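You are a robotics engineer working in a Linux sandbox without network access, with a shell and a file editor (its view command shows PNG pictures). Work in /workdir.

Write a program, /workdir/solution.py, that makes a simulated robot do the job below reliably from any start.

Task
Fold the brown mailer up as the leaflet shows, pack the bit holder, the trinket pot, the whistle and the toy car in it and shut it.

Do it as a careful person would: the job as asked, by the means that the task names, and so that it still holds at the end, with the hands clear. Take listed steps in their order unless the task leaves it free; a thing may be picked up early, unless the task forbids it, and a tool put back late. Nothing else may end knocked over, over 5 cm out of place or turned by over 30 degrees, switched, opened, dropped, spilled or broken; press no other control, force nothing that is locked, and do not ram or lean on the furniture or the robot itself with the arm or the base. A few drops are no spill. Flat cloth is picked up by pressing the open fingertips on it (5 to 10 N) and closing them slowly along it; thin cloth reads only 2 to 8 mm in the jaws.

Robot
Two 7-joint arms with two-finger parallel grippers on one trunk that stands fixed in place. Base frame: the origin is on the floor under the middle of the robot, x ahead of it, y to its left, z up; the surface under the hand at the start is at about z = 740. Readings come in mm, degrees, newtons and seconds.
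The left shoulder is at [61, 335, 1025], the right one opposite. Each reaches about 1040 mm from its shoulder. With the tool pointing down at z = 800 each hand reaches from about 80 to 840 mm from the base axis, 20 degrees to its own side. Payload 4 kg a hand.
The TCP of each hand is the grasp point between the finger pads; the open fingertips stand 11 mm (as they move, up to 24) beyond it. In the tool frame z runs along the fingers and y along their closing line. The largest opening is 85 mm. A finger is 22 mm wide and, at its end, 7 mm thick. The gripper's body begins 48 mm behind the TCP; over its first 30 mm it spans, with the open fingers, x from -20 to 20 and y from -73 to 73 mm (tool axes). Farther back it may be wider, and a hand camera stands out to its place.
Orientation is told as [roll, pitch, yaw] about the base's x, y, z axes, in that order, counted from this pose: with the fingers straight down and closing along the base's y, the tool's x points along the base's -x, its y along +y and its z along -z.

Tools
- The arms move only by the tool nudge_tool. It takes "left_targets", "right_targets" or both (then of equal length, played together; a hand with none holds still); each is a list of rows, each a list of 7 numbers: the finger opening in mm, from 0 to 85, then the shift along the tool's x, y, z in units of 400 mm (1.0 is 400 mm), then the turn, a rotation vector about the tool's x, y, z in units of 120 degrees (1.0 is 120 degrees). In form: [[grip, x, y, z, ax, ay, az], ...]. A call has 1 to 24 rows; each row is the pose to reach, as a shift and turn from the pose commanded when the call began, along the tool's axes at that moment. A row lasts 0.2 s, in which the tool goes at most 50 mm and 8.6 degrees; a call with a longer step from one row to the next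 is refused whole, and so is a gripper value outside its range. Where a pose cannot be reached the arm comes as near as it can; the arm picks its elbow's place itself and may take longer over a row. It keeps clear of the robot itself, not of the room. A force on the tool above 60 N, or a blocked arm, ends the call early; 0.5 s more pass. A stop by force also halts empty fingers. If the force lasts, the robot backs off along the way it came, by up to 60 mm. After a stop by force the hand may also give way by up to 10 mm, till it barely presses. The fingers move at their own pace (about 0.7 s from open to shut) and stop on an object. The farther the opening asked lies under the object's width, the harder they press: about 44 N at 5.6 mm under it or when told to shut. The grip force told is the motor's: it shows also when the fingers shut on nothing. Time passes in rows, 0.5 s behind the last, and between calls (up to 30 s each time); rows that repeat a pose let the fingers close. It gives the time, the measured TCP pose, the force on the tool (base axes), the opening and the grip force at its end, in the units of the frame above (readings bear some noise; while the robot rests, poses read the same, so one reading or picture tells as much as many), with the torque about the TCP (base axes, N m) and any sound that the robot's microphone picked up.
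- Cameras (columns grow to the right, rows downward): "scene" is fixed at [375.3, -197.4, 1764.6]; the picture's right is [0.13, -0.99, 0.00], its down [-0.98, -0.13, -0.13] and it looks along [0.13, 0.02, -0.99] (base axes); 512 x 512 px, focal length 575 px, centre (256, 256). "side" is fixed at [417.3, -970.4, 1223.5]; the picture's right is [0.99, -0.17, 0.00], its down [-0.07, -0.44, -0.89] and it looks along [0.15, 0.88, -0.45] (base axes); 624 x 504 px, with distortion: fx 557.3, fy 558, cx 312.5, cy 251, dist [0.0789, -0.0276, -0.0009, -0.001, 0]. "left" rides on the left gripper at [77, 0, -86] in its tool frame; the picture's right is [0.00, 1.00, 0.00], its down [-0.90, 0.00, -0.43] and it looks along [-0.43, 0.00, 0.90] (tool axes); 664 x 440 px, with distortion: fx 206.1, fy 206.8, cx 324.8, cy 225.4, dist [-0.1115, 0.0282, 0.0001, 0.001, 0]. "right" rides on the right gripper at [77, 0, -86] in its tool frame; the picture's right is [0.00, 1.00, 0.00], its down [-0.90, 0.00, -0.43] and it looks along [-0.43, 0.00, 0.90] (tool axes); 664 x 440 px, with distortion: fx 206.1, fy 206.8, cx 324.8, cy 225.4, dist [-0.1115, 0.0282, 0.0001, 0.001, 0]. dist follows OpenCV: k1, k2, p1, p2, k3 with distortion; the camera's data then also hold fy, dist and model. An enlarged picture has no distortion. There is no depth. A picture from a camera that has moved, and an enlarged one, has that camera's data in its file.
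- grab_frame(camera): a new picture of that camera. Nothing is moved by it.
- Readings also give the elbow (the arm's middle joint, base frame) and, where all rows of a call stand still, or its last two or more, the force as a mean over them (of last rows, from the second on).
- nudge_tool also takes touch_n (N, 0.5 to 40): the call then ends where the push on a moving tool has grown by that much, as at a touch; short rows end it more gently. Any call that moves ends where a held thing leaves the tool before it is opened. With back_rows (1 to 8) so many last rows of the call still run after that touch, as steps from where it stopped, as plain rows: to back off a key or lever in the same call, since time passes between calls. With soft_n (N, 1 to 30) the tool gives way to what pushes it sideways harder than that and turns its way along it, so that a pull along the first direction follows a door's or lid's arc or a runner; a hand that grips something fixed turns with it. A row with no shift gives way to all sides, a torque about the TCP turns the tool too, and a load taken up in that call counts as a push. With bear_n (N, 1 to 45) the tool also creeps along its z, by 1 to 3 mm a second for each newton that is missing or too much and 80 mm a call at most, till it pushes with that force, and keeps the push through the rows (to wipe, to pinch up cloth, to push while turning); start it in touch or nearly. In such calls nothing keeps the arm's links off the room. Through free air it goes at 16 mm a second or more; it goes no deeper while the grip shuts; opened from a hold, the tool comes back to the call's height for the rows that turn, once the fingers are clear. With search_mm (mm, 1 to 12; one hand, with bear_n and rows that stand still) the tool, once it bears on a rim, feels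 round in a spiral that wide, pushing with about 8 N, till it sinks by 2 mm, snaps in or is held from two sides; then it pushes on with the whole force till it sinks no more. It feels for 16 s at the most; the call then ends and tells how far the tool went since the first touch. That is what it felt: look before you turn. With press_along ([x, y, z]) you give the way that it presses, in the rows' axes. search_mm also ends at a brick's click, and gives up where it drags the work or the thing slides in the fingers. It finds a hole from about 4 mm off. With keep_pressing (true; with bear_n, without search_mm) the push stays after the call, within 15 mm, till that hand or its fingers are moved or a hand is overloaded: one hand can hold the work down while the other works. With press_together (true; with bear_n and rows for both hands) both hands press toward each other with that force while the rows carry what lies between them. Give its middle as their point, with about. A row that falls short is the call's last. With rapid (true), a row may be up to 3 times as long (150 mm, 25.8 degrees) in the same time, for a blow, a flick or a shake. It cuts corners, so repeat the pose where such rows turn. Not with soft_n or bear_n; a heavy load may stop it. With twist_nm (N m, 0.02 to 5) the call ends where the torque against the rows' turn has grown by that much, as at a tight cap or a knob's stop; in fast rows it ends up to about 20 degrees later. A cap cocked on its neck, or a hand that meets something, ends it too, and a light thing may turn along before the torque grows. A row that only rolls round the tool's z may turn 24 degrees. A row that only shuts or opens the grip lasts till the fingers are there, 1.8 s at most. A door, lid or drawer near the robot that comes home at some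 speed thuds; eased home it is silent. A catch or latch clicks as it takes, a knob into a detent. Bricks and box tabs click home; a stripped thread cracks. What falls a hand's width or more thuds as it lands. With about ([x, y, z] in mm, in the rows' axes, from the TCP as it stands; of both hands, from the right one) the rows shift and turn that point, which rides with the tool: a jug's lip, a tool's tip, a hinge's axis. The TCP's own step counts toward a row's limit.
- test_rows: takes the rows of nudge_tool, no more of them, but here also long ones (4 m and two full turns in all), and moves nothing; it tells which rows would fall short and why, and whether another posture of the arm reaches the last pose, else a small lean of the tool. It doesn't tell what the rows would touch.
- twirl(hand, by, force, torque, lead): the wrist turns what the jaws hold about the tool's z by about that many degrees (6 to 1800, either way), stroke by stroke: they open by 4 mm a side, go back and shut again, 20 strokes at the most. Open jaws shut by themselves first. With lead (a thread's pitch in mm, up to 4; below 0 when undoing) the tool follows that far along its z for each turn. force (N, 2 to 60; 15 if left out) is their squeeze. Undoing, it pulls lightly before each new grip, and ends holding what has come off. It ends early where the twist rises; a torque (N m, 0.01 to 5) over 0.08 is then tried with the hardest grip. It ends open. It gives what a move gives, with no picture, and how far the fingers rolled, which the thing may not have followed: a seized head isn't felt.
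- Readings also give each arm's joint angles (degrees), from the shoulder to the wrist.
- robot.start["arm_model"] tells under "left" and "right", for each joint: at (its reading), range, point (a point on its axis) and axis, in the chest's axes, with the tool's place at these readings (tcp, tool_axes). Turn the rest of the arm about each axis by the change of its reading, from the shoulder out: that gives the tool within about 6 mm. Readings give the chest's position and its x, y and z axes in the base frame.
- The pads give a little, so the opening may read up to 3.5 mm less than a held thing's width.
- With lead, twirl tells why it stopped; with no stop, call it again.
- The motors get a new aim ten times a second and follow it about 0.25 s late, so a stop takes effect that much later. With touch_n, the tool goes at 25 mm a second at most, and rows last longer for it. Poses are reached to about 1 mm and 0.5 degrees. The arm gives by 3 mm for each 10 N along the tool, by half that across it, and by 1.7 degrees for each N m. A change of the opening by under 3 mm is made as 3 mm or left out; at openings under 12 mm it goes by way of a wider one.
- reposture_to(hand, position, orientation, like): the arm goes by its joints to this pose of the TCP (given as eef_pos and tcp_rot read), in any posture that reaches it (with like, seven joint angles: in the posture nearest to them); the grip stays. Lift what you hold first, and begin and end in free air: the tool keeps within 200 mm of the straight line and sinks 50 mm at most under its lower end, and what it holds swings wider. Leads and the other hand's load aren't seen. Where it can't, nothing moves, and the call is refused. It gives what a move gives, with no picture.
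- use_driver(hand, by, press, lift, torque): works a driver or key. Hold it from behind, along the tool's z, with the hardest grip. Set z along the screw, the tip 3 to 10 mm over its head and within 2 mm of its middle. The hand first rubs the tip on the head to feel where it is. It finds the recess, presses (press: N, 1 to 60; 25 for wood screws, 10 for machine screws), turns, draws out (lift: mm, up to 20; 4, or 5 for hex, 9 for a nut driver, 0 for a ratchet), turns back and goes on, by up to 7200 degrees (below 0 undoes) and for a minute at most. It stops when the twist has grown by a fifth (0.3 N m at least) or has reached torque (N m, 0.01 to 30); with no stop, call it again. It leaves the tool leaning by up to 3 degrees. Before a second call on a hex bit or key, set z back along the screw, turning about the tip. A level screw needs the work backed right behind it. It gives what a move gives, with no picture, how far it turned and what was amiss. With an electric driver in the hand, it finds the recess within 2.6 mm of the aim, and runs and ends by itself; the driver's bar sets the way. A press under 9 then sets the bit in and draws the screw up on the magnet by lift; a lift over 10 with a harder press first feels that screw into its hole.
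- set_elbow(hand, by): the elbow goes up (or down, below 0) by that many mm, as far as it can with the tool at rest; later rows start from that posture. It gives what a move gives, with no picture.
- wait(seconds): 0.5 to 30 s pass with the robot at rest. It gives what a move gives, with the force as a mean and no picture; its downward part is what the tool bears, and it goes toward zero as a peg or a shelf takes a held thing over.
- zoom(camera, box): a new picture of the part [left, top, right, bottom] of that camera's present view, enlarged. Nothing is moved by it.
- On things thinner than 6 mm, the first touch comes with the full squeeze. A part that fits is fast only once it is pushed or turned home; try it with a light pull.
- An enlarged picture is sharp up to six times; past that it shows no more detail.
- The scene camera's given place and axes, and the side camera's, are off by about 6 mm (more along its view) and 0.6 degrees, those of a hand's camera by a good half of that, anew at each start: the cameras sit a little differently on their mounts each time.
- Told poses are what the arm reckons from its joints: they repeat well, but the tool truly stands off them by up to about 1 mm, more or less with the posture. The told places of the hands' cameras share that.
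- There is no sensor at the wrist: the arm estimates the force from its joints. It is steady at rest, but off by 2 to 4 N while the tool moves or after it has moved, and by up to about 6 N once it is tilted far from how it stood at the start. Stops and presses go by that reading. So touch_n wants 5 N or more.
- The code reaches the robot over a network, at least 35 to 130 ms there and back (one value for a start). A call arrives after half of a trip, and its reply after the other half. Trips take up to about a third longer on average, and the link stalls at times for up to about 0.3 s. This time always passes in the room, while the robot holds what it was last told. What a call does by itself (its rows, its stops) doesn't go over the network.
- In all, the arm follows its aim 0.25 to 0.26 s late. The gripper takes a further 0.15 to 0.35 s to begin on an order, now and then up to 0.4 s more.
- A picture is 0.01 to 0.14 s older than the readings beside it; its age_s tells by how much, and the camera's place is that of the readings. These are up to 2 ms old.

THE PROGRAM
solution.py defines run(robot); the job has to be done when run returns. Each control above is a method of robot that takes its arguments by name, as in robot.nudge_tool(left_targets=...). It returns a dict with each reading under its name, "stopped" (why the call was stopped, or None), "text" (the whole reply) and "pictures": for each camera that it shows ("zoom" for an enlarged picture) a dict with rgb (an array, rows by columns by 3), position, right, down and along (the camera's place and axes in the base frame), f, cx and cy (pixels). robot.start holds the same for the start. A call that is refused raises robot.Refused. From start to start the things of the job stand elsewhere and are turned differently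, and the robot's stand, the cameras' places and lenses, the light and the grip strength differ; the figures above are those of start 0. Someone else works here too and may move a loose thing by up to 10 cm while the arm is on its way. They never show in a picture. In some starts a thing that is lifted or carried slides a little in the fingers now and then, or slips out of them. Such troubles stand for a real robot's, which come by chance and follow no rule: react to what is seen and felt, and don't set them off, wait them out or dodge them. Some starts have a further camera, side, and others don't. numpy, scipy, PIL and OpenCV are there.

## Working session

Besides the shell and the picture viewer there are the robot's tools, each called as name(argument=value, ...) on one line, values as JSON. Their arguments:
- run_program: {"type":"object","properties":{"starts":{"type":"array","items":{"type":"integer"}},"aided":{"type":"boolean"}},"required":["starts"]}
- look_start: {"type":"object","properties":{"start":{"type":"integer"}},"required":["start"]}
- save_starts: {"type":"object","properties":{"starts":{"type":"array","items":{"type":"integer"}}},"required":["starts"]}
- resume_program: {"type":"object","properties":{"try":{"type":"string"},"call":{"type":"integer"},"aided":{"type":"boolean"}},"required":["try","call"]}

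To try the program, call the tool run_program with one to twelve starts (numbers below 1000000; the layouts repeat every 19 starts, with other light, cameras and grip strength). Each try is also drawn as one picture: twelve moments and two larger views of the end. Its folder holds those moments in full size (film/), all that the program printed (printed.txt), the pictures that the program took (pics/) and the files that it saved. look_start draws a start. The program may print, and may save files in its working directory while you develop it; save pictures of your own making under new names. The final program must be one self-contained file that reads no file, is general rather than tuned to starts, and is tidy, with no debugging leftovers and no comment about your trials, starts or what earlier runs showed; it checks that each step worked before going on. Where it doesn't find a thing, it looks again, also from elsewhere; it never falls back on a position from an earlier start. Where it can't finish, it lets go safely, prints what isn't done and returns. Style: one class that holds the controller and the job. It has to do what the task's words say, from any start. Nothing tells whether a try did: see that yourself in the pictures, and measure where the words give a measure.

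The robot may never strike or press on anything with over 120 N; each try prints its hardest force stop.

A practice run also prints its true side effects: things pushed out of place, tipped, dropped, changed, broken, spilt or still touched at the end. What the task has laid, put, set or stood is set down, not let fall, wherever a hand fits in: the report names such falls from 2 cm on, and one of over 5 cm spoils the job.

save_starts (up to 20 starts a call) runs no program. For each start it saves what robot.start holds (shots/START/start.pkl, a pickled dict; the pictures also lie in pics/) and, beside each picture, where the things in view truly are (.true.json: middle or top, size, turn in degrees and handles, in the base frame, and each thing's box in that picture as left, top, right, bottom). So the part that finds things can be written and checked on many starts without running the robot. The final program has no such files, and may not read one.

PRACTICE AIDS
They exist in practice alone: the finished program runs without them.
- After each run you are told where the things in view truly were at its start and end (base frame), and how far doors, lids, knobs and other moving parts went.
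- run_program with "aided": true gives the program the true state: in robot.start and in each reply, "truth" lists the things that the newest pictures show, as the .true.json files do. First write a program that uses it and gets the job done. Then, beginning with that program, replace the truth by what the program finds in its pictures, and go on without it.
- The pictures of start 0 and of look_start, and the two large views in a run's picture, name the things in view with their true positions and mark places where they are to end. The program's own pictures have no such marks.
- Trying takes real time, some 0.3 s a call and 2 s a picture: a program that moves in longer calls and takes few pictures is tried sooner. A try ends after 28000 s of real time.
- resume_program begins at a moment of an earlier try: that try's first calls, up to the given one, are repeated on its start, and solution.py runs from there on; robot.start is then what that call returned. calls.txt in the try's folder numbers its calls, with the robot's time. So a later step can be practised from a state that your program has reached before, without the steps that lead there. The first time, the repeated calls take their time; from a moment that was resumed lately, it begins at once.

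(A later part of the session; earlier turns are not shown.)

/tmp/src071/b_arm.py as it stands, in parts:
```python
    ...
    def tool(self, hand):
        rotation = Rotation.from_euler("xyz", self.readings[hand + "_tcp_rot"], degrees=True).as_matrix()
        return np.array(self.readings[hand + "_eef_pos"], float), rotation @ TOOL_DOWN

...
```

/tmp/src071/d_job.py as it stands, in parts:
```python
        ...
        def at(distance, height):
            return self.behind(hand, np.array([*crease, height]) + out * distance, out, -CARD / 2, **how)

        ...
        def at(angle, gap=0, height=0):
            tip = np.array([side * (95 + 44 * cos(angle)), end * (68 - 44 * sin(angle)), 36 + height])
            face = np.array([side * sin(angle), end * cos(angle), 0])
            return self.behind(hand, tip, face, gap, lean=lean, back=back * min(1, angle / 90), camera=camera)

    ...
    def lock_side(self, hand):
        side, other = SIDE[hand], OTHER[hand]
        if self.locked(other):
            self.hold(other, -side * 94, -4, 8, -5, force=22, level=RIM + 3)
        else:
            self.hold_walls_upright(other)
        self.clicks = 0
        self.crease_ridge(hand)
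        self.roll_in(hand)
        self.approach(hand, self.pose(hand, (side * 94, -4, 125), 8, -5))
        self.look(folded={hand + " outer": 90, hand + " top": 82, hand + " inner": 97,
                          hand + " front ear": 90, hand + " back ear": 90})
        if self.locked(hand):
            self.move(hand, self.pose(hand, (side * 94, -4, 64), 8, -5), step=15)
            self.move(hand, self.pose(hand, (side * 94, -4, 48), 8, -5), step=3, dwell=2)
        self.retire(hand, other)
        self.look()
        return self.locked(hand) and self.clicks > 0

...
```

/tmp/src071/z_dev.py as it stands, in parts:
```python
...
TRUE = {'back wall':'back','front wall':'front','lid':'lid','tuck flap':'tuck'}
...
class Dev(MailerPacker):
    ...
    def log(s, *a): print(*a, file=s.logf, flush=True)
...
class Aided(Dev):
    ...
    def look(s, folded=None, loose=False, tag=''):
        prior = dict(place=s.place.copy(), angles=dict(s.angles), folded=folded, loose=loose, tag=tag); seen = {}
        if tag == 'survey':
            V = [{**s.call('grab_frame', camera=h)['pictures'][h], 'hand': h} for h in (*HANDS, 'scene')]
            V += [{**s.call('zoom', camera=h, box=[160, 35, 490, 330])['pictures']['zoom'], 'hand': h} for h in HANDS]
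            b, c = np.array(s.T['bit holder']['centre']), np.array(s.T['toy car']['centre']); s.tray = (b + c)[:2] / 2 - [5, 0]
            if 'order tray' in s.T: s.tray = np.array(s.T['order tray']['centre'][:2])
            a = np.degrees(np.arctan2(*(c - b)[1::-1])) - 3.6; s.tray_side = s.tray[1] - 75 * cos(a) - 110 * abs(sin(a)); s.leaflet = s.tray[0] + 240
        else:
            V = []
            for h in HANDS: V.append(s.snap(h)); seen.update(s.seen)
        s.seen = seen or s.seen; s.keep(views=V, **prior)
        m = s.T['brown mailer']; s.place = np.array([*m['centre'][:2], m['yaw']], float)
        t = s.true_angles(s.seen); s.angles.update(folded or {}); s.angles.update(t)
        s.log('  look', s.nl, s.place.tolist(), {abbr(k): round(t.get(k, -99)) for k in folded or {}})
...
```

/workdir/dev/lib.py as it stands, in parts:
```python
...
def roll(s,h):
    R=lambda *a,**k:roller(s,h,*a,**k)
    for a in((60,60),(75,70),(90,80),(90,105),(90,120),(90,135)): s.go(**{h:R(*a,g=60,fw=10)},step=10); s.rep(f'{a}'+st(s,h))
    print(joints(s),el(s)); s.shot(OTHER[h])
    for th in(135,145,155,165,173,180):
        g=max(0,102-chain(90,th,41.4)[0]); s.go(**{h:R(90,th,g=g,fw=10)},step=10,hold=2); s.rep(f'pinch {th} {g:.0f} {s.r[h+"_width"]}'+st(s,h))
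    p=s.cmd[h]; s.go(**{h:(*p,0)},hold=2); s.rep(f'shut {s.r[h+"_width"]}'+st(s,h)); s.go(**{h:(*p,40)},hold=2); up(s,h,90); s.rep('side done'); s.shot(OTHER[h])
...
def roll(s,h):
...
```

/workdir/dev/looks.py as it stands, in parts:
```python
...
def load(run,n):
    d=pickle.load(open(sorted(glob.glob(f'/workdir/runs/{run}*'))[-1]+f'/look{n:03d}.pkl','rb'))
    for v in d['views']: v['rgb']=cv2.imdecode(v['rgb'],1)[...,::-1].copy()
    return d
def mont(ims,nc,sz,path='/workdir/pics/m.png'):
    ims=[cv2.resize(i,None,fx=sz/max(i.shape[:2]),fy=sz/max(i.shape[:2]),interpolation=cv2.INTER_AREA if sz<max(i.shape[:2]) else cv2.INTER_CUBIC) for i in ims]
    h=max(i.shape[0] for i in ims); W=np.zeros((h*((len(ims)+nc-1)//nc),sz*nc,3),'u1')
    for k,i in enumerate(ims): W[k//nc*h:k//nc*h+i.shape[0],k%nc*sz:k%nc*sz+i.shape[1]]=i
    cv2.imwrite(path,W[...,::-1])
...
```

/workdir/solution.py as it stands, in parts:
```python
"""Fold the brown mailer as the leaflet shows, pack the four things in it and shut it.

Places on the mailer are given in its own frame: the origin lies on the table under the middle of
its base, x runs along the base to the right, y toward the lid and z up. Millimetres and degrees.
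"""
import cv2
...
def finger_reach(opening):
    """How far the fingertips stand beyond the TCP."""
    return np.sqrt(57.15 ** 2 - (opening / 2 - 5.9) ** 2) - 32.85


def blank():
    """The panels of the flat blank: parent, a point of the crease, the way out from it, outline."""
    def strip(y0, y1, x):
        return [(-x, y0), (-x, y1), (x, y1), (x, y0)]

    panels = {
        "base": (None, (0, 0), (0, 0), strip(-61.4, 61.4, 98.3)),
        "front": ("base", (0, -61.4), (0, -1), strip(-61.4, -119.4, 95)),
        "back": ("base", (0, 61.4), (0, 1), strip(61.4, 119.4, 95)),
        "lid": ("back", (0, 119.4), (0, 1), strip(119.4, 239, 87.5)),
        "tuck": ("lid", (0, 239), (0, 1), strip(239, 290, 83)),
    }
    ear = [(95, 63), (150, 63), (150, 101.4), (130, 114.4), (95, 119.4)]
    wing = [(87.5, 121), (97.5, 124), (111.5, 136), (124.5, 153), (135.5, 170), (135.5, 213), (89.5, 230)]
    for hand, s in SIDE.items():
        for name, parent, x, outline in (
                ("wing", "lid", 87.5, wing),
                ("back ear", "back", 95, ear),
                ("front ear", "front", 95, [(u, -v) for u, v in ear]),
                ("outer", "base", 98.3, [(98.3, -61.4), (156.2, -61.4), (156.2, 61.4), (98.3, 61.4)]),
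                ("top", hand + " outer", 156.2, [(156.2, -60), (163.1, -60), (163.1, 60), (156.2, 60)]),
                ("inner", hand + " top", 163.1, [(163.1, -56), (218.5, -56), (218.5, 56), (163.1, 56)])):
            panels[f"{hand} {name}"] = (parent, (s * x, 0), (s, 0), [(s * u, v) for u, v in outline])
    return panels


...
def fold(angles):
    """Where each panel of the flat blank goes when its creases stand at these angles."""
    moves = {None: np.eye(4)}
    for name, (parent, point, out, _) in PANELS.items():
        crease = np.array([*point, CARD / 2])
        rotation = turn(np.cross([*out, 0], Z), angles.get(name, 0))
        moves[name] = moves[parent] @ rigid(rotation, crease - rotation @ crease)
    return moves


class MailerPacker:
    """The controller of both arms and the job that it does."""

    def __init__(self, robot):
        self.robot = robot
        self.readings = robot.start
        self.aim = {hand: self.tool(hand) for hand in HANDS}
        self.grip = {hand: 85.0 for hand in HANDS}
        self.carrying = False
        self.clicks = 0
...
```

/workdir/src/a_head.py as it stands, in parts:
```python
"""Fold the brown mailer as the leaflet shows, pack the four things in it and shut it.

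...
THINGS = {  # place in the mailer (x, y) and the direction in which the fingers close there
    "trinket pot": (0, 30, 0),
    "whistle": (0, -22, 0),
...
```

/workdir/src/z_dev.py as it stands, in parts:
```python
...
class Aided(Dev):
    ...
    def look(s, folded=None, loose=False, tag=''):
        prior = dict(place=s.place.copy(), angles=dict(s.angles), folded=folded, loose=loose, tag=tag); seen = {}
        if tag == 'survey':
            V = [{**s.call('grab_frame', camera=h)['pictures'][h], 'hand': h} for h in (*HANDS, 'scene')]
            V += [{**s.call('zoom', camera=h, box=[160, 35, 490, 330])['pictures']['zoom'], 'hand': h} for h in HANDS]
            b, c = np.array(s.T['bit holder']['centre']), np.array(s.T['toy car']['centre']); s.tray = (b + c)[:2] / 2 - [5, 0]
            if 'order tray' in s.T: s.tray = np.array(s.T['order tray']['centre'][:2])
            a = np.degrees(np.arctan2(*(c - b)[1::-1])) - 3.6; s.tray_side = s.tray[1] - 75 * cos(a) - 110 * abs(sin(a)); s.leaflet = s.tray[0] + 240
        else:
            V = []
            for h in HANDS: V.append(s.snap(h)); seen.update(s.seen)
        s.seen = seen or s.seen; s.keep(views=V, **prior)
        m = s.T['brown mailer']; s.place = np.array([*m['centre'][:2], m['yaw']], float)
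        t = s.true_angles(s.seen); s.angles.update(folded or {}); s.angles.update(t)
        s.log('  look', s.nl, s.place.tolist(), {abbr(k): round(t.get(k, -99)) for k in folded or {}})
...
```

View /workdir/pics/m.png

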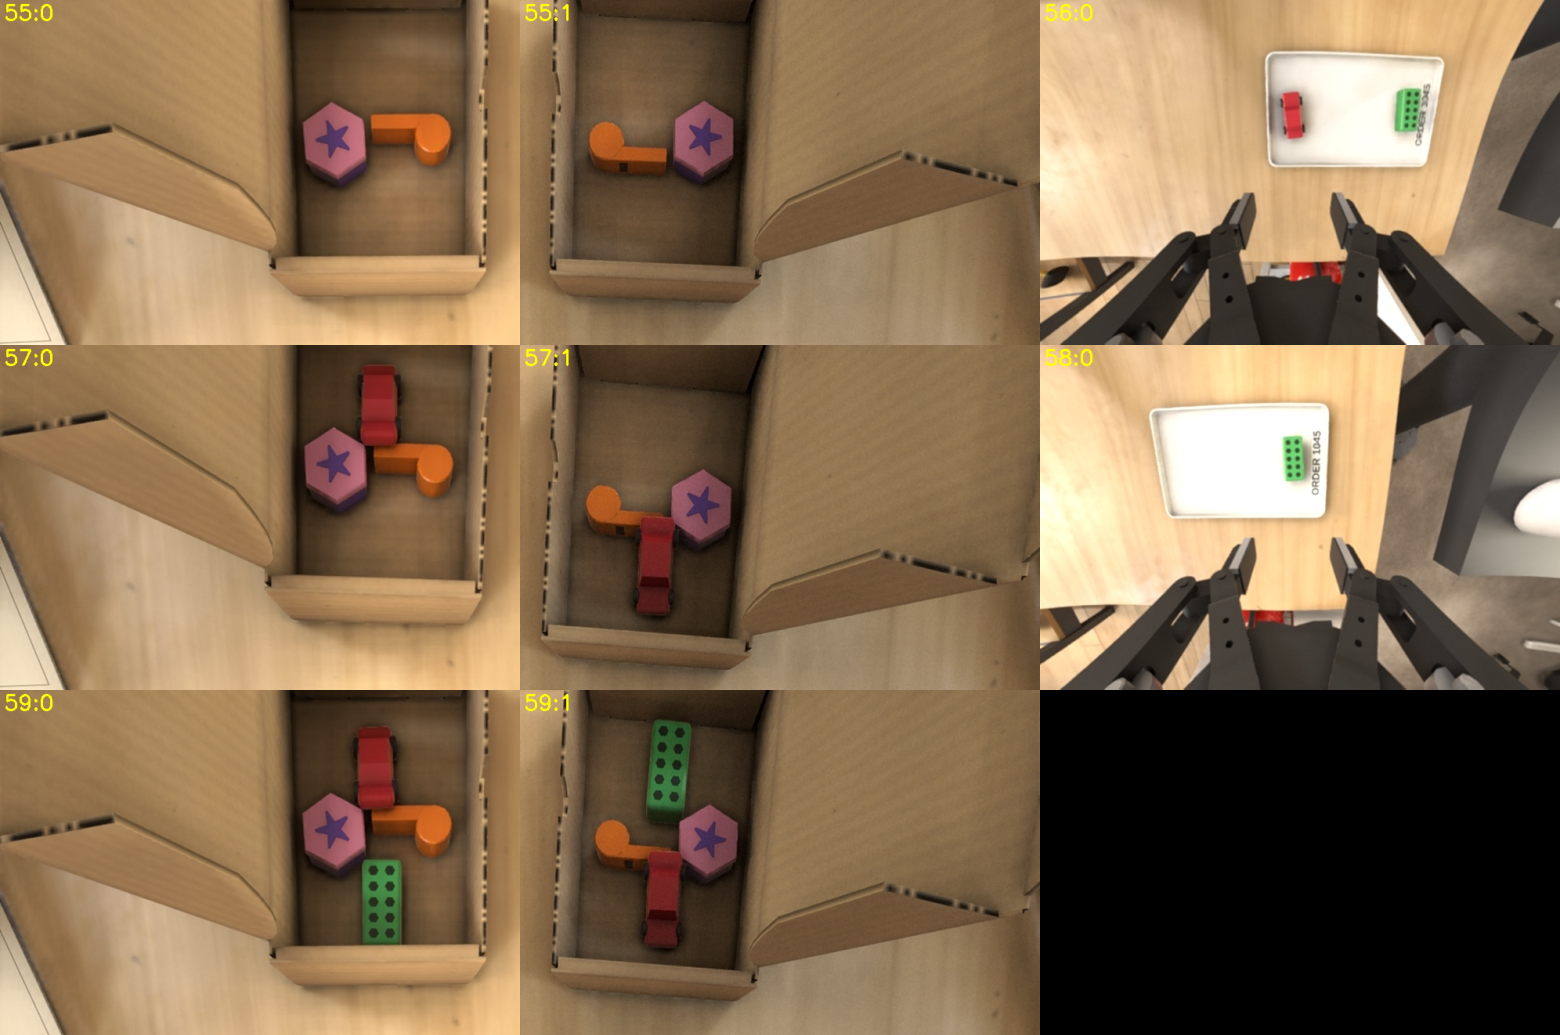

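```bash
cd /workdir; python3 - <<'E'
import sys; sys.path.insert(0,'dev')
from looks import *
for run,ns in (('071_start19',[1,5,30,54,55,56,57,58,59,60,61,62]),('071_start29',[1,52,54,55,56,57,58,59])):
    for n in ns:
        d=load(run,n); T=d['truth']
        print(n,d['step'][:14],d.get('tag','')[:9],np.round(d.get('place',0)),*[f"{k.split()[-1]}{'*' if k in d['seen'] else ''}={[int(v) for v in T[k]['centre']]}{int(T[k]['yaw'])}".replace(' ','') for k in ('brown mailer','order tray','trinket pot','toy car') if k in T])
E
```

```text
1 finding the bl survey [  0.   0. -90.] mailer*=[473,-188,741]143 tray*=[505,70,746]-90 pot*=[530,50,753]-80 car*=[590,75,754]-84
5 laying it squa  [ 456. -197.  183.] mailer*=[455,-195,742]173 tray*=[505,70,746]-90 pot*=[530,50,753]-80 car*=[590,75,754]-84
30 the left outer  [ 476. -265.  -91.] mailer*=[475,-265,741]-91 tray=[505,70,746]-90 pot*=[530,50,753]-80 car*=[590,75,754]-84
54 the right wing  [ 490. -176.  -94.] mailer*=[491,-176,741]-94 tray=[505,70,746]-90 pot*=[530,50,753]-80 car*=[590,75,754]-84
55 the right wing  [ 491. -176.  -94.] mailer*=[491,-176,741]-94 tray=[505,70,746]-90 pot*=[530,50,753]-80 car*=[590,75,754]-84
56 the tuck flap  [ 491. -176.  -94.] mailer*=[490,-175,741]-93 tray=[505,70,746]-90 pot*=[530,50,753]-80 car*=[590,75,754]-84
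57 the tuck flap  [ 490. -175.  -93.] mailer*=[490,-175,741]-93 tray=[505,70,746]-90 pot*=[530,50,753]-80 car*=[590,75,754]-84
58 the tuck flap  [ 490. -175.  -93.] mailer*=[491,-175,741]-93 tray=[505,70,746]-90 pot*=[530,50,753]-80 car*=[590,75,754]-84
59 packing the tr thing tri 0 mailer*=[489,-174,741]-93 tray*=[505,70,746]-90 pot*=[530,50,753]-80 car*=[590,75,754]-84
60 packing the tr  [ 491. -175.  -93.] mailer*=[489,-174,741]-93 tray*=[505,70,746]-90 pot*=[533,110,753]-84 car*=[590,75,754]-84
61 packing the wh thing whi 0 mailer*=[489,-174,741]-93 tray*=[505,70,746]-90 pot*=[533,110,753]-84 car*=[590,75,754]-84
62 packing the wh  [ 489. -174.  -93.] mailer*=[489,-174,741]-93 tray*=[505,70,746]-90 pot*=[533,110,753]-84 car*=[590,75,754]-84
1 finding the bl survey [  0.   0. -90.] mailer*=[492,-113,741]-45 tray=[555,270,746]-90 pot*=[580,250,753]-80 car*=[640,275,754]-84
52 packing the tr thing tri 0 mailer*=[543,-24,741]-90 tray*=[555,270,746]-90 pot*=[580,250,753]-80 car*=[640,275,754]-84
54 packing the wh thing whi 0 mailer*=[547,-29,741]-93 tray*=[555,270,746]-90 pot*=[576,-26,752]-180 car*=[640,275,754]-84
55 packing the wh  [547. -29. -93.] mailer*=[547,-29,741]-93 tray=[555,270,746]-90 pot*=[576,-26,752]-180 car*=[640,275,754]-84
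56 packing the to thing toy 0 mailer*=[547,-29,741]-93 tray*=[555,270,746]-90 pot*=[576,-26,752]-180 car*=[640,275,754]-84
57 packing the to  [547. -29. -93.] mailer*=[544,-42,741]-95 tray=[555,270,746]-90 pot*=[575,-40,752]178 car*=[544,-79,759]-93
58 packing the bi thing bit 0 mailer*=[544,-42,741]-95 tray*=[555,270,746]-90 pot*=[575,-40,752]178 car*=[544,-79,759]-93
59 packing the bi  [544. -42. -95.] mailer*=[544,-42,741]-95 tray=[555,270,746]-90 pot*=[575,-40,752]178 car*=[544,-79,759]-93
```

```bash
cd /workdir; python3 dev/looks.py 071_start29 4 400 1:0134 3 4 9 13 18 22
```

```text
(no output)
```

View /workdir/pics/m.png

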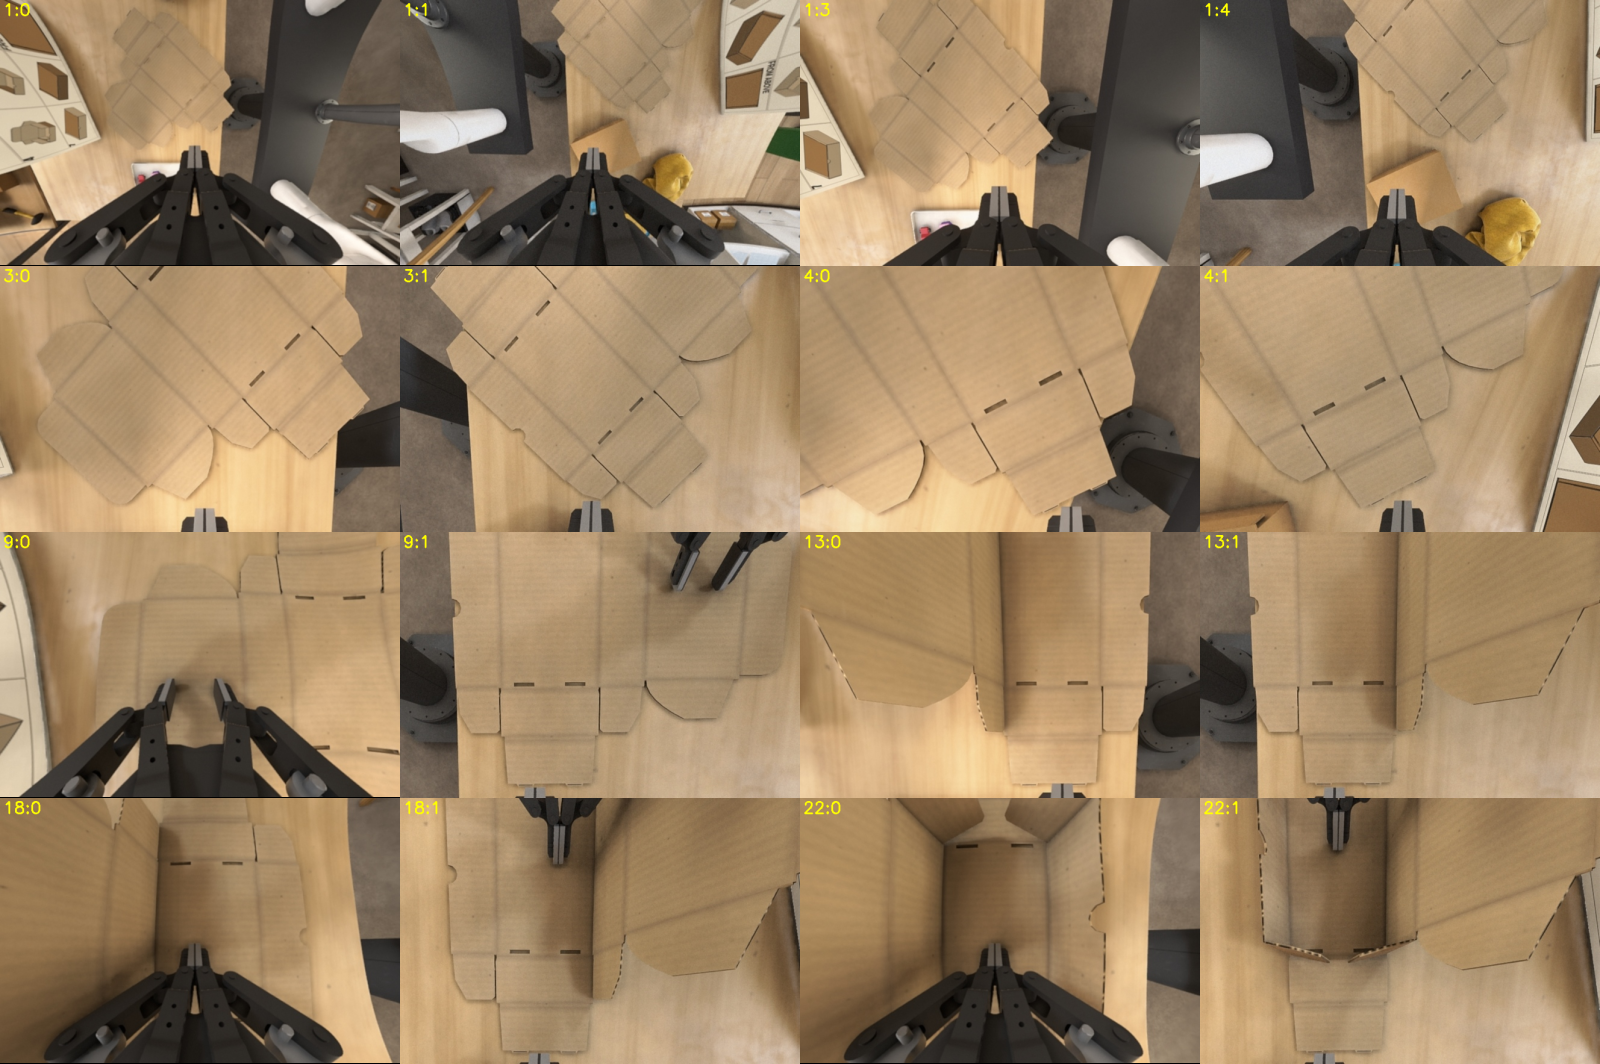

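```bash
cd /workdir; python3 - <<'E'
import sys; sys.path.insert(0,'dev')
from looks import *
for n,i in ((1,0),(1,2),(1,3),(13,0),(45,1)):
    v=load('071_start29',n)['views'][i]; print({k:(x.shape if k=='rgb' else np.round(x,2).tolist() if not isinstance(x,str) and x is not None else x) for k,x in v.items()})
print(load('071_start29',13)['readings'].keys())
E
python3 dev/looks.py 071_start29 4 400 2 28 35 36 37 45 51 62
```

```text
{'position': [429.4, -31.5, 1161.3], 'right': [-1.0, 0.0, -0.0], 'down': [0.0, 0.96, 0.27], 'along': [0.0, 0.27, -0.96], 'f': 206.1, 'cx': 324.8, 'cy': 225.4, 'fy': 206.8, 'dist': [-0.11, 0.03, 0.0, 0.0, 0.0], 'model': 'radial', 'age_s': 0.03, 'rgb': (440, 664, 3), 'hand': 'left'}
{'position': [110.6, -4.1, 2060.0], 'right': [0.06, -1.0, 0.0], 'down': [-0.93, -0.05, -0.35], 'along': [0.35, 0.02, -0.94], 'f': 703.4, 'cx': 256.0, 'cy': 256.0, 'age_s': 0.02, 'rgb': (512, 512, 3), 'hand': 'scene'}
{'position': [429.4, -31.5, 1161.3], 'right': [-1.0, 0.0, -0.0], 'down': [0.0, 0.96, 0.27], 'along': [0.0, 0.27, -0.96], 'f': 276.7, 'cx': 332.7, 'cy': 286.9, 'age_s': 0.04, 'rgb': (441, 664, 3), 'hand': 'left'}
{'position': [433.8, 109.9, 1035.8], 'right': [-1.0, -0.02, -0.0], 'down': [-0.02, 0.99, 0.1], 'along': [0.0, 0.1, -1.0], 'f': 374.1, 'cx': 438.0, 'cy': 387.7, 'age_s': 0.05, 'rgb': (441, 664, 3), 'hand': 'left'}
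{'position': [539.3, -2.7, 875.7], 'right': [1.0, 0.03, 0.02], 'down': [0.03, -1.0, 0.09], 'along': [0.02, -0.09, -1.0], 'f': 206.1, 'cx': 324.8, 'cy': 225.4, 'fy': 206.8, 'dist': [-0.11, 0.03, 0.0, 0.0, 0.0], 'model': 'radial', 'age_s': 0.05, 'rgb': (440, 664, 3), 'hand': 'right'}
dict_keys(['left_eef_pos', 'left_tcp_rot', 'left_contact_force', 'left_ft_torque', 'left_width', 'left_gripper_force', 'left_joint angles', 'left_elbow', 'right_eef_pos', 'right_tcp_rot', 'right_contact_force', 'right_ft_torque', 'right_width', 'right_gripper_force', 'right_joint angles', 'right_elbow', "left joints allow a turn about the tool's z of"])
```

View /workdir/pics/m.png

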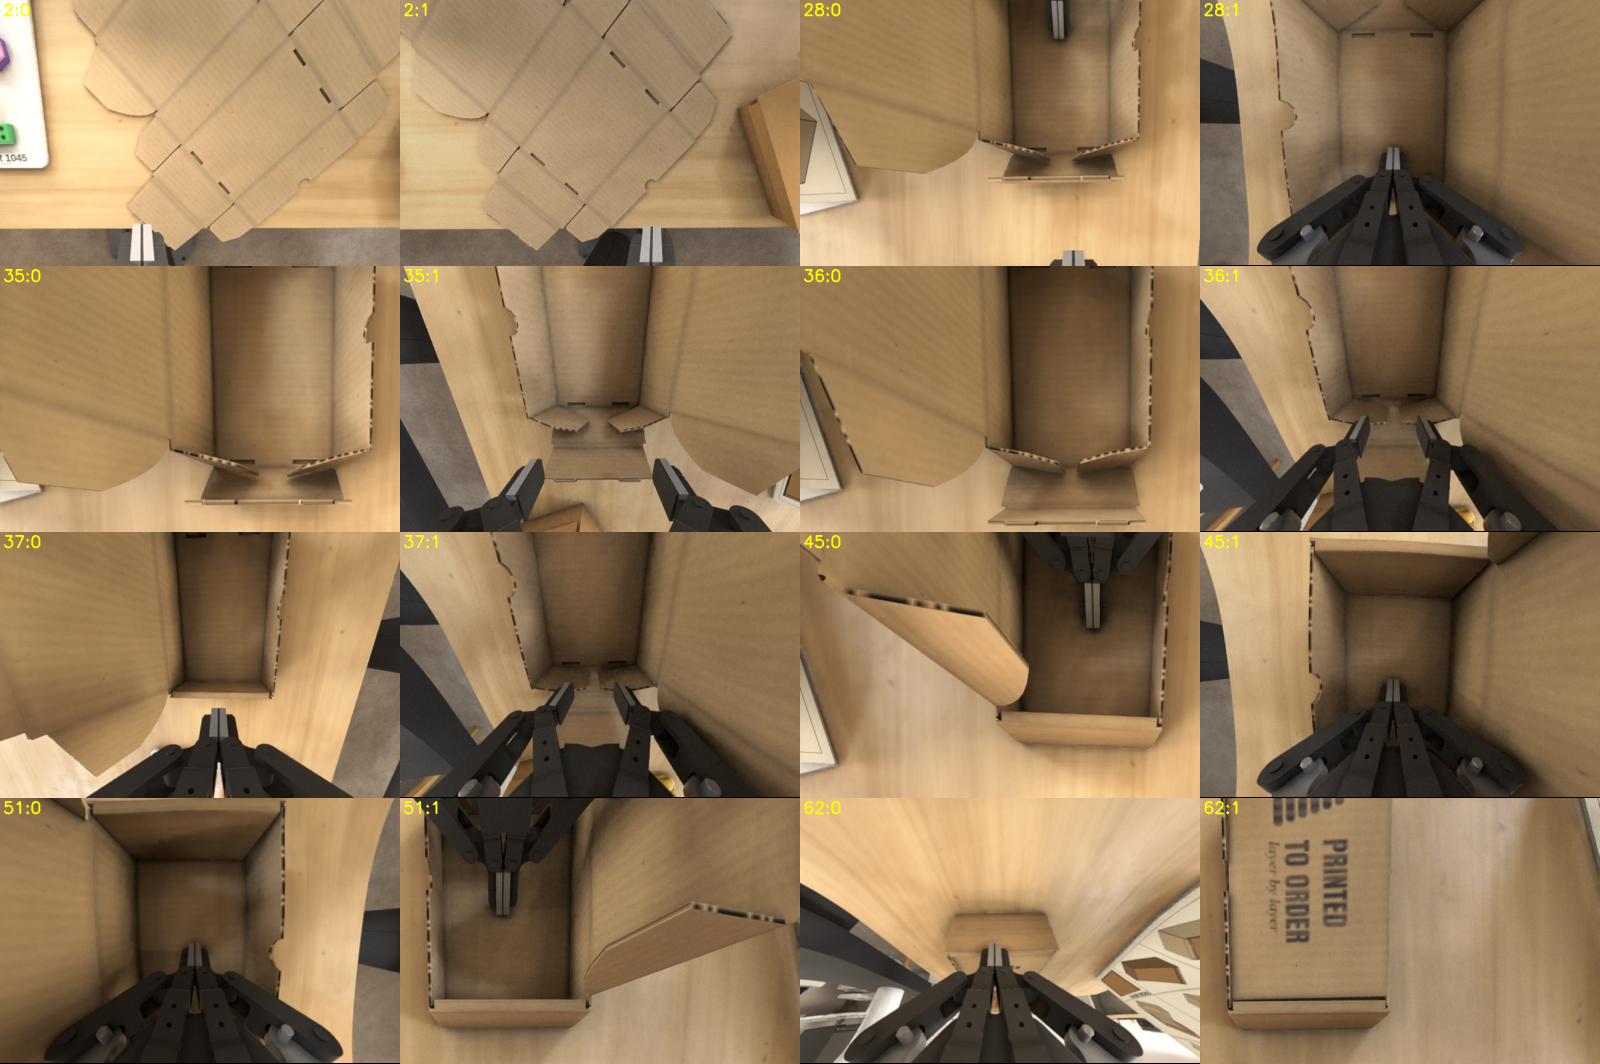

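```bash
cd /workdir; cat > src/a_head.py <<'E'
"""Fold the brown mailer as the leaflet shows, pack the four things in it and shut it.

Places on the mailer are given in its own frame: the origin lies on the table under the middle of
its base, x runs along the base to the right, y toward the lid and z up. Millimetres and degrees.
"""
import cv2
import numpy as np
from scipy import ndimage, optimize
from scipy.spatial.transform import Rotation

HANDS = ("left", "right")
SIDE = {"left": -1, "right": 1}
OTHER = {"left": "right", "right": "left"}
X, Y, Z = np.eye(3)
TOOL_DOWN = np.diag([-1.0, 1.0, -1.0])
POSTURE = {"left": [80, 40, 60, 100, -55, 55, 90], "right": [-5, 38, -20, 100, 10, 50, 80]}
SIDE_GIVE = 0.5  # mm by which an arm gives sideways for each newton

TABLE = 740.0
CARD = 2.8
SQUARE = -90.0  # the mailer's yaw with its lid away from the robot
HALF_DEPTH, WALL, LID = 61.4, 58.0, 119.6
RIM = WALL + CARD / 2
PIVOT = (0, 58, 0)  # middle of the smallest circle round the flat blank

THINGS = {  # place in the mailer (x, y) and the direction in which the fingers close there
    "trinket pot": (0, 30, 0),
    "whistle": (0, -22, 0),
    "toy car": (50, -1, 90),
    "bit holder": (-49, -1, 90),
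}


# ---- Geometry

def sin(degrees):
    return np.sin(np.radians(degrees))


def cos(degrees):
    return np.cos(np.radians(degrees))


def wrap(degrees, period=360):
    return (degrees + period / 2) % period - period / 2


def turn(axis, degrees):
    x, y, z = axis
    cross = np.array([[0, -z, y], [z, 0, -x], [-y, x, 0]])
    return np.eye(3) + sin(degrees) * cross + (1 - cos(degrees)) * cross @ cross


def rigid(rotation, shift):
    matrix = np.eye(4)
    matrix[:3, :3], matrix[:3, 3] = rotation, shift
    return matrix


def apply(matrix, points):
    return np.asarray(points, float) @ matrix[:3, :3].T + matrix[:3, 3]


def on_table(x, y, yaw):
    return rigid(turn(Z, yaw), (x, y, TABLE))


def inside(outline, points, margin=0):
    """Which points lie within a convex outline, at least that far from its sides."""
    corners = np.asarray(outline, float) @ (1, 1j)
    sides = np.roll(corners, -1) - corners
    sense = np.sign(np.sum(corners.conj() * sides).imag)
    offsets = (points[:, :2] @ (1, 1j))[:, None] - corners
    return np.all(sense * (offsets * sides.conj() / abs(sides)).imag > margin, axis=1)


def finger_reach(opening):
    """How far the fingertips stand beyond the TCP."""
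    return np.sqrt(57.15 ** 2 - (opening / 2 - 5.9) ** 2) - 32.85


# ---- The mailer's shape

def blank():
    """The panels of the flat blank: parent, a point of the crease, the way out from it, outline."""
    def strip(y0, y1, x):
        return [(-x, y0), (-x, y1), (x, y1), (x, y0)]

    panels = {
        "base": (None, (0, 0), (0, 0), strip(-61.4, 61.4, 98.3)),
        "front": ("base", (0, -61.4), (0, -1), strip(-61.4, -119.4, 95)),
        "back": ("base", (0, 61.4), (0, 1), strip(61.4, 119.4, 95)),
        "lid": ("back", (0, 119.4), (0, 1), strip(119.4, 239, 87.5)),
        "tuck": ("lid", (0, 239), (0, 1), strip(239, 290, 83)),
    }
    ear = [(95, 63), (150, 63), (150, 101.4), (130, 114.4), (95, 119.4)]
    wing = [(87.5, 121), (97.5, 124), (111.5, 136), (124.5, 153), (135.5, 170), (135.5, 213), (87.5, 230)]
    for hand, s in SIDE.items():
        for name, parent, x, outline in (
                ("wing", "lid", 87.5, wing),
                ("back ear", "back", 95, ear),
                ("front ear", "front", 95, [(u, -v) for u, v in ear]),
                ("outer", "base", 98.3, [(98.3, -61.4), (156.2, -61.4), (156.2, 61.4), (98.3, 61.4)]),
                ("top", hand + " outer", 156.2, [(156.2, -60), (163.1, -60), (163.1, 60), (156.2, 60)]),
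                ("inner", hand + " top", 163.1, [(163.1, -56), (218.5, -56), (218.5, 56), (163.1, 56)])):
            panels[f"{hand} {name}"] = (parent, (s * x, 0), (s, 0), [(s * u, v) for u, v in outline])
    return panels


def edge_marks(panels):
    """Points along all cuts, creases and slots of the flat blank: panel number, place and direction."""
    lines = []
    for number, (parent, _, _, outline) in enumerate(panels.values()):
        corners = outline + outline[:1] * (parent is None)
        lines += [(number, start, end, 4) for start, end in zip(corners, corners[1:])]
    for x in (-91.6, 91.6):
        for y in (-32.45, 32.45):
            corners = [(x + 2.3 * u, y + 13.15 * v) for u, v in ((-1, -1), (-1, 1), (1, 1), (1, -1), (-1, -1))]
            lines += [(0, start, end, 1.5) for start, end in zip(corners, corners[1:])]
    marks = []
    for number, start, end, pitch in lines:
        way = np.subtract(end, start)
        count = int(np.ceil(np.hypot(*way) / pitch))
        marks += [(number, (*(start + way * (k + 0.5) / count), CARD / 2), (*way / np.hypot(*way), 0))
                  for k in range(count)]
    return [np.array(column) for column in zip(*marks)]


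PANELS = blank()
MARK_PANEL, MARK_PLACE, MARK_WAY = edge_marks(PANELS)


def fold(angles, frame=np.eye(4)):
    """Where each panel of the flat blank goes when its creases stand at these angles."""
    moves = {}
    for name, (parent, point, out, _) in PANELS.items():
        crease = np.array([*point, CARD / 2])
        rotation = turn((out[1], -out[0], 0), angles.get(name, 0))
        moves[name] = moves.get(parent, frame) @ rigid(rotation, crease - rotation @ crease)
    return moves


def folded_marks(moves):
    """The places and directions of the edge marks with the panels moved like that."""
    matrices = np.array(list(moves.values()))[MARK_PANEL]
    places, ways = (np.einsum("nij,nj->ni", matrices[:, :3, :3], flat) for flat in (MARK_PLACE, MARK_WAY))
    return places + matrices[:, :3, 3], ways


# ---- Pictures. A view is a picture with its camera's data; a pixel is the number column + i * row.

def project(view, points):
    x, y, depth = np.moveaxis((points - view["position"]) @ view["axes"], -1, 0)
    return view["centre"] + view["f"] * (x + 1j * y) / np.maximum(depth, 1e-3)


def in_picture(view, pixels, border=4):
    rows, columns = view["rgb"].shape[:2]
    return (abs(pixels.real - columns / 2) < columns / 2 - border) & (abs(pixels.imag - rows / 2) < rows / 2 - border)


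def unhidden(view, points, screens):
    """Which points the camera sees past flat convex screens, each given as (frame, outline)."""
    seen = in_picture(view, project(view, points))
    distance = np.linalg.norm(points - view["position"], axis=1)
    for frame, outline in screens:
        eye, local = (apply(np.linalg.inv(frame), where) - CARD / 2 * Z for where in (view["position"], points))
        part = eye[2] / (eye[2] - local[:, 2] + 1e-9)
        crossing = (part > 0) & ((1 - part) * distance > 3)
        seen[crossing] &= ~inside(outline, eye + part[crossing, None] * (local[crossing] - eye), -0.5)
    return seen


def blur(image, sigma):
    if np.iscomplexobj(image):
        return blur(image.real.copy(), sigma) + 1j * blur(image.imag.copy(), sigma)
    return cv2.GaussianBlur(image, None, sigma)


def edge_field(rgb, scale):
    """How clear an edge runs through each pixel (the size) and twice its direction (the angle)."""
    image = blur(np.log(rgb.astype(np.float32) + 12), 0.7)
    slope = cv2.Sobel(image, -1, 0, 1) - 1j * cv2.Sobel(image, -1, 1, 0)
    power = blur(np.sum(abs(slope) ** 2, axis=2), 3 * scale)
    return blur(np.sum(slope ** 2, axis=2), scale) / (power + NOISE * np.percentile(power[rgb.any(axis=2)], 25))


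def agreement(view, field, points, ways):
    """For each point, how well the picture shows an edge there that runs the given way."""
    pixels = project(view, points)
    way = project(view, points + ways) - pixels
    edge = ndimage.map_coordinates(field, [pixels.imag, pixels.real], order=1)
    return (edge * (way.conj() / (abs(way) + 0.05)) ** 2).real


def from_above(view, middle, reach, pitch, height):
    """The picture redrawn as a map of the level plane at that height; columns run along x, rows along y."""
    steps = np.arange(-reach, reach + pitch / 2, pitch)
    x, y = np.meshgrid(middle[0] + steps, middle[1] + steps)
    pixels = project(view, np.dstack([x, y, np.full_like(x, TABLE + height)])).astype(np.complex64)
    source = blur(view["rgb"], max(0.3, 0.4 * pitch * view["scale"]))
    return cv2.remap(source, pixels.real.copy(), pixels.imag.copy(), cv2.INTER_LINEAR), in_picture(view, pixels)

NOISE = 3


class MailerPacker:
    """The controller of both arms and the job that it does."""

    def __init__(self, robot):
        self.robot = robot
        self.readings = robot.start
        self.aim = {hand: self.tool(hand) for hand in HANDS}
        self.grip = {hand: 85.0 for hand in HANDS}
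        self.carrying = False
        self.clicks = 0
        self.mount = {hand: np.zeros(6) for hand in HANDS}
        self.place = np.array([0.0, 0.0, SQUARE])
        self.angles = dict.fromkeys(PANELS, 0.0)
        self.tray = self.tray_side = self.leaflet = None
E
cat > src/c_see.py <<'E'

    # ---- Seeing the mailer

    def view_of(self, picture, hand=None):
        """Prepare a picture for measuring."""
        view = {"rgb": picture["rgb"], "f": picture["f"], "centre": picture["cx"] - 0.5 + 1j * (picture["cy"] - 0.5),
                "hand": hand, "screens": [], "told": (np.array(picture["position"], float), np.column_stack(
                    [picture["right"], picture["down"], picture["along"]]))}
        self.remount(view)
        view["scale"] = view["f"] / (view["position"][2] - TABLE - 15)
        view["sharp"] = edge_field(view["rgb"], max(1.0, 0.9 * view["scale"]))
        view["soft"] = blur(view["sharp"], 1.8 * view["scale"]) * 2
        for holder in HANDS:
            position, rotation = self.tool(holder)
            opening = np.clip(self.readings[holder + "_width"], 0, 85)
            tip, wide = finger_reach(opening) + 3, opening / 2 + 12
            outline = [(wide, tip), (max(wide + 20, 68), -55), (50, -200)]
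            outline += [(-y, z) for y, z in outline[::-1]]
            view["screens"] += [(rigid(rotation[:, [1, 2, 0]], position + x * rotation[:, 0]), outline) for x in (-16, 14)]
        return view

    def remount(self, view):
        """Correct a hand camera's told place by what is known of how it sits on its mount."""
        position, axes = view["told"]
        error = self.mount.get(view["hand"], np.zeros(6))
        view["position"] = position + axes @ error[:3]
        view["axes"] = axes @ Rotation.from_rotvec(error[3:] / 300).as_matrix()

    def seen_marks(self, view, moves):
        screens = [(moves[name], panel[3]) for name, panel in PANELS.items()]
        return unhidden(view, folded_marks(moves)[0], screens + view["screens"])

    def evidence(self, views, angles, field="soft"):
        """How strongly the views speak for the mailer with these angles, and the number of marks in sight."""
        moves = fold(angles, on_table(*self.place))
        places, ways = folded_marks(moves)
        marks = [(view, self.seen_marks(view, moves)) for view in views]
        scores = np.concatenate([agreement(view, view[field], places[seen], ways[seen]) for view, seen in marks])
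        return np.sum(scores - BASE), len(scores)

    def search(self, views, reach, swing, unknown=()):
        """Try all places and yaws round the present ones, by the level edges on the table and at the rim."""
        places, ways = folded_marks(fold(self.angles))
        known = (abs(ways[:, 2]) < 0.1) & ~np.isin(np.array(list(PANELS))[MARK_PANEL], list(unknown))
        half = 3 * int(np.max(np.hypot(*(places[known & (places[:, 2] < 65)] - PIVOT)[:, :2].T)) / 3 + 2)
        middle, reach = apply(on_table(*self.place), PIVOT)[:2], 3 * (reach // 3)
        yaws = self.place[2] + np.arange(-swing, swing + 1, 1.5)
        votes = 0
        for height in (CARD / 2, RIM):
            marks = known & (abs(places[:, 2] - height) < 4)
            if not marks.any():
                continue
            field = 0
            for view in views:
                image, shown = from_above(view, middle, reach + half, 1.5, height)
                field = field + edge_field(image, 1) * ndimage.binary_erosion(shown, iterations=4)
            field = blur(field, 1.3)[::2, ::2]
            field = np.dstack([field.real, field.imag]).astype(np.float32)
            matches = []
            for yaw in yaws:
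                pattern = np.zeros((2 * half // 3 + 1,) * 2 + (2,), np.float32)
                columns, rows, _ = np.rint(((places[marks] - PIVOT) @ turn(Z, yaw).T + half) / 3).astype(int).T
                way = (ways[marks] @ turn(Z, yaw).T @ (1, 1j, 0)) ** 2
                np.add.at(pattern, (rows, columns), np.column_stack([way.real, way.imag]))
                matches.append(cv2.matchTemplate(field, pattern, cv2.TM_CCORR))
            votes = votes + np.array(matches)
        index, row, column = np.unravel_index(np.argmax(votes), votes.shape)
        middle = middle + 3 * np.array([column, row]) - reach
        self.place = np.array([*middle - turn(Z, yaws[index])[:2] @ PIVOT, wrap(yaws[index])])

    def refine(self, views, creases=(), cameras=False):
        """Lay the model's edges on those of the pictures by small changes of place, angles and camera mounts."""
        for field in ("soft", "sharp"):
            moves = fold(self.angles, on_table(*self.place))
            seen = [self.seen_marks(view, moves) for view in views]
            place, angles = self.place, dict(self.angles)
            mounts = np.concatenate([self.mount[hand] for hand in HANDS])

            def misfit(change):
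                self.place = place + change[:3] * (1, 1, 0.5)
                self.angles = {**angles, **{name: angles[name] + by for name, by in zip(creases, change[3:])}}
                cost = 0.1 * np.sum(change[3:3 + len(creases)] ** 2)
                if cameras:
                    self.mount = dict(zip(HANDS, np.split(mounts + change[-12:], 2)))
                    cost += 0.3 * np.sum((mounts + change[-12:]) ** 2)
                places, ways = folded_marks(fold(self.angles, on_table(*self.place)))
                for view, marks in zip(views, seen):
                    self.remount(view)
                    cost -= agreement(view, view[field], places[marks], ways[marks]).sum()
                return cost / 30

            start = np.zeros(3 + len(creases) + 12 * cameras)
            misfit(optimize.minimize(misfit, start, method="L-BFGS-B", options={"eps": 0.02, "ftol": 1e-5, "maxiter": 60}).x)
BASE = 0.15
E
sed -i '/^BASE = 0.15/d' src/c_see.py; sed -i 's/^NOISE = 3/NOISE = 3\nBASE = 0.15/' src/a_head.py
cat > dev/vis.py <<'E'
import sys,os,time,glob; sys.path.insert(0,'/workdir/dev')
os.environ['OMP_NUM_THREADS']=os.environ['OPENBLAS_NUM_THREADS']='1'
from looks import *
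cv2.setNumThreads(1)
G={}; exec(''.join(open('/workdir/src/'+f).read() for f in('a_head.py','b_arm.py','c_see.py','d_job.py','z_dev.py')),G); globals().update({k:v for k,v in G.items() if k not in('load','mont')})
def undist(v):
    if v.get('dist') is None: return v
    K=np.array([[v['f'],0,v['cx']-.5],[0,v['fy'],v['cy']-.5],[0,0,1]]); f=v['f']*.92; N=np.array([[f,0,v['cx']-.5],[0,f,v['cy']-.5],[0,0,1]])
    return {**v,'rgb':cv2.undistort(v['rgb'],K,np.array(v['dist']),None,N),'f':f,'dist':None}
class Rb: pass
def packer(d):
    r=Rb(); r.start=d['readings']; return MailerPacker(r)
def views(s,d,idx=None):
    s.readings=d['readings']
    return [s.view_of(undist(v),v['hand'] if v['hand'] in HANDS else None) for i,v in enumerate(d['views']) if idx is None or i in idx]
def truth(d,seen=False):
    T=d['truth']; m=T['brown mailer']
    return np.array([*m['centre'][:2],m['yaw']],float),{v:T['brown mailer '+k]['now'] for k,v in TRUE.items() if 'brown mailer '+k in T and (not seen or 'brown mailer '+k in d['seen'])}
def overlay(s,v,k=2):
    mv=fold(s.angles,on_table(*s.place)); P,W=folded_marks(mv); seen=s.seen_marks(v,mv); im=cv2.resize(v['rgb'],None,fx=k,fy=k,interpolation=cv2.INTER_CUBIC)
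    a=agreement(v,v['sharp'],P[seen],W[seen])
    for p,x in zip(project(v,P[seen]),a): cv2.circle(im,(int(((p.real+.5)*k-.5)*16),int(((p.imag+.5)*k-.5)*16)),18,(0,0,255) if x>.3 else (255,0,0),-1,cv2.LINE_AA,4)
    return im
RUNS=[os.path.basename(p) for p in sorted(glob.glob('/workdir/runs/*')) if os.path.exists(p+'/look003.pkl')]
E
cat > /tmp/t1.py <<'E'
import sys; sys.path.insert(0,'/workdir/dev')
from vis import *
for run in RUNS:
    d=load(run,1); s=packer(d); t0=time.time(); V=views(s,d,(3,4)); tp,_=truth(d)
    s.place=np.array([380.,-160,SQUARE]); s.search(V,210,180); p1=s.place-tp; t1=time.time()
    s.refine(V); p2=s.place-tp
    for n in (2,3): V+=views(s,load(run,n))
    s.refine(V,cameras=True); e,n=s.evidence(V,s.angles,'sharp')
    print(run,p1.round(1),p2.round(1),(s.place-tp).round(1),'%.2f'%(e/n+BASE),n,s.mount['left'].round(1),s.mount['right'].round(1),'%.1f %.1f'%(t1-t0,time.time()-t1))
mont([overlay(s,V[i]) for i in (2,5)],1,1328)
E
python3 /tmp/t1.py
```

```text
068_start0 [ 0.3  2.  -0.5] [-0.9  1.8  0.2] [0.  0.1 0.1] 0.67 5443 [-1.4 -1.1 -2.6 -1.3  0.2  0.3] [ 0.5  1.4  3.3 -1.3  1.7 -2.5] 2.8 3.9
068_start11 [-3.  -3.5 -0.5] [-2.7 -4.8  0.5] [-0.4 -0.4  0.2] 0.75 5447 [-0.  -2.   5.3 -0.6 -1.3  1.3] [ 1.2 -1.5 -1.2  2.   1.3 -0. ] 2.6 1.9
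068_start17 [-3.8  0.4  0.5] [-2.8  0.4  0.7] [0.1 0.8 0.2] 0.64 5268 [-2.5  0.9 -3.7  1.4 -1.9 -0.4] [ 2.  -2.5  1.1 -1.  -0.5  0.5] 2.5 2.1
068_start8 [ 0.4 -0.8  0.5] [ 2.3 -0.4  0.1] [ 0.7 -0.7 -0.4] 0.70 5408 [ 1.7  1.2  9.  -0.1 -2.   3.6] [-2.4 -1.3  2.7 -1.4 -0.9  3.1] 1.8 4.1
069_start13 [0.9 4.8 0. ] [1.4 7.1 0.3] [-0.1  0.4  0.2] 0.66 5639 [ 1.4 -1.4 -5.5  1.5 -0.7  0. ] [-0.8 -0.5  9.3 -1.4 -0.5  1.5] 2.1 2.5
069_start14 [-1.9 -1.8 -1. ] [-0.5 -1.4 -0.4] [ 0.1 -2.  -0.3] 0.70 5748 [-0.4 -0.9 -1.6 -0.8  0.9 -0.9] [ 0.5 -3.7  3.9 -0.5  1.3  1.6] 2.0 2.0
069_start17 [-3.8  0.4  0.5] [-2.9  0.4  0.6] [0.2 1.1 0.2] 0.64 5267 [-3.1  0.3 -3.6  1.1 -1.4 -0.3] [ 2.2 -2.9  1.3 -1.1 -0.8  0.6] 1.8 2.8
069_start8 [ 3.4 -0.8  0.5] [ 2.5 -0.2  0. ] [ 0.7 -0.8 -0.5] 0.70 5422 [ 1.8  1.2  8.7  0.1 -2.2  4. ] [-2.5 -1.1  3.  -1.4 -1.1  3.5] 2.6 4.5
071_start19 [-2.7 -4.  -0.5] [-1.5 -5.5 -0.4] [ 0.4 -1.  -0.4] 0.70 5570 [ 0.7  1.4  1.1  2.1 -1.4 -0.5] [-0.5 -5.3 -2.7 -0.8  1.9  0.2] 2.8 5.8
071_start27 [ 0.4 -0.8  0.5] [ 1.8  0.4 -0. ] [-1.2 -0.7  0.3] 0.70 5510 [ 4.8 -0.2 -2.6 -0.9  0.1 -3.1] [-2.1 -1.6  3.9 -1.4 -0.8 -1.7] 2.0 2.4
071_start29 [ 1. -4.  0.] [ 1.1 -2.8  0.3] [-0.2  0.1  0.4] 0.69 5661 [ 0.2  0.7  0.9 -2.1  2.5  1.6] [ 0.8 -1.  -1.9 -1.2  1.   1.1] 1.8 2.0
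071_start32 [0.9 4.8 0. ] [1.1 3.2 0.2] [0.1 0.2 0.1] 0.70 5625 [ 2.  -0.8  3.8  2.5  0.2  0.6] [ 1.8  0.3  4.7 -0.6 -0.   2.2] 2.4 3.6
```

```bash
cd /workdir; ls src; wc -l src/*
```

```text
a_head.py
b_arm.py
build.sh
c_see.py
d_job.py
z_dev.py
  221 src/a_head.py
  148 src/b_arm.py
    7 src/build.sh
   93 src/c_see.py
  460 src/d_job.py
   84 src/z_dev.py
 1013 total
```

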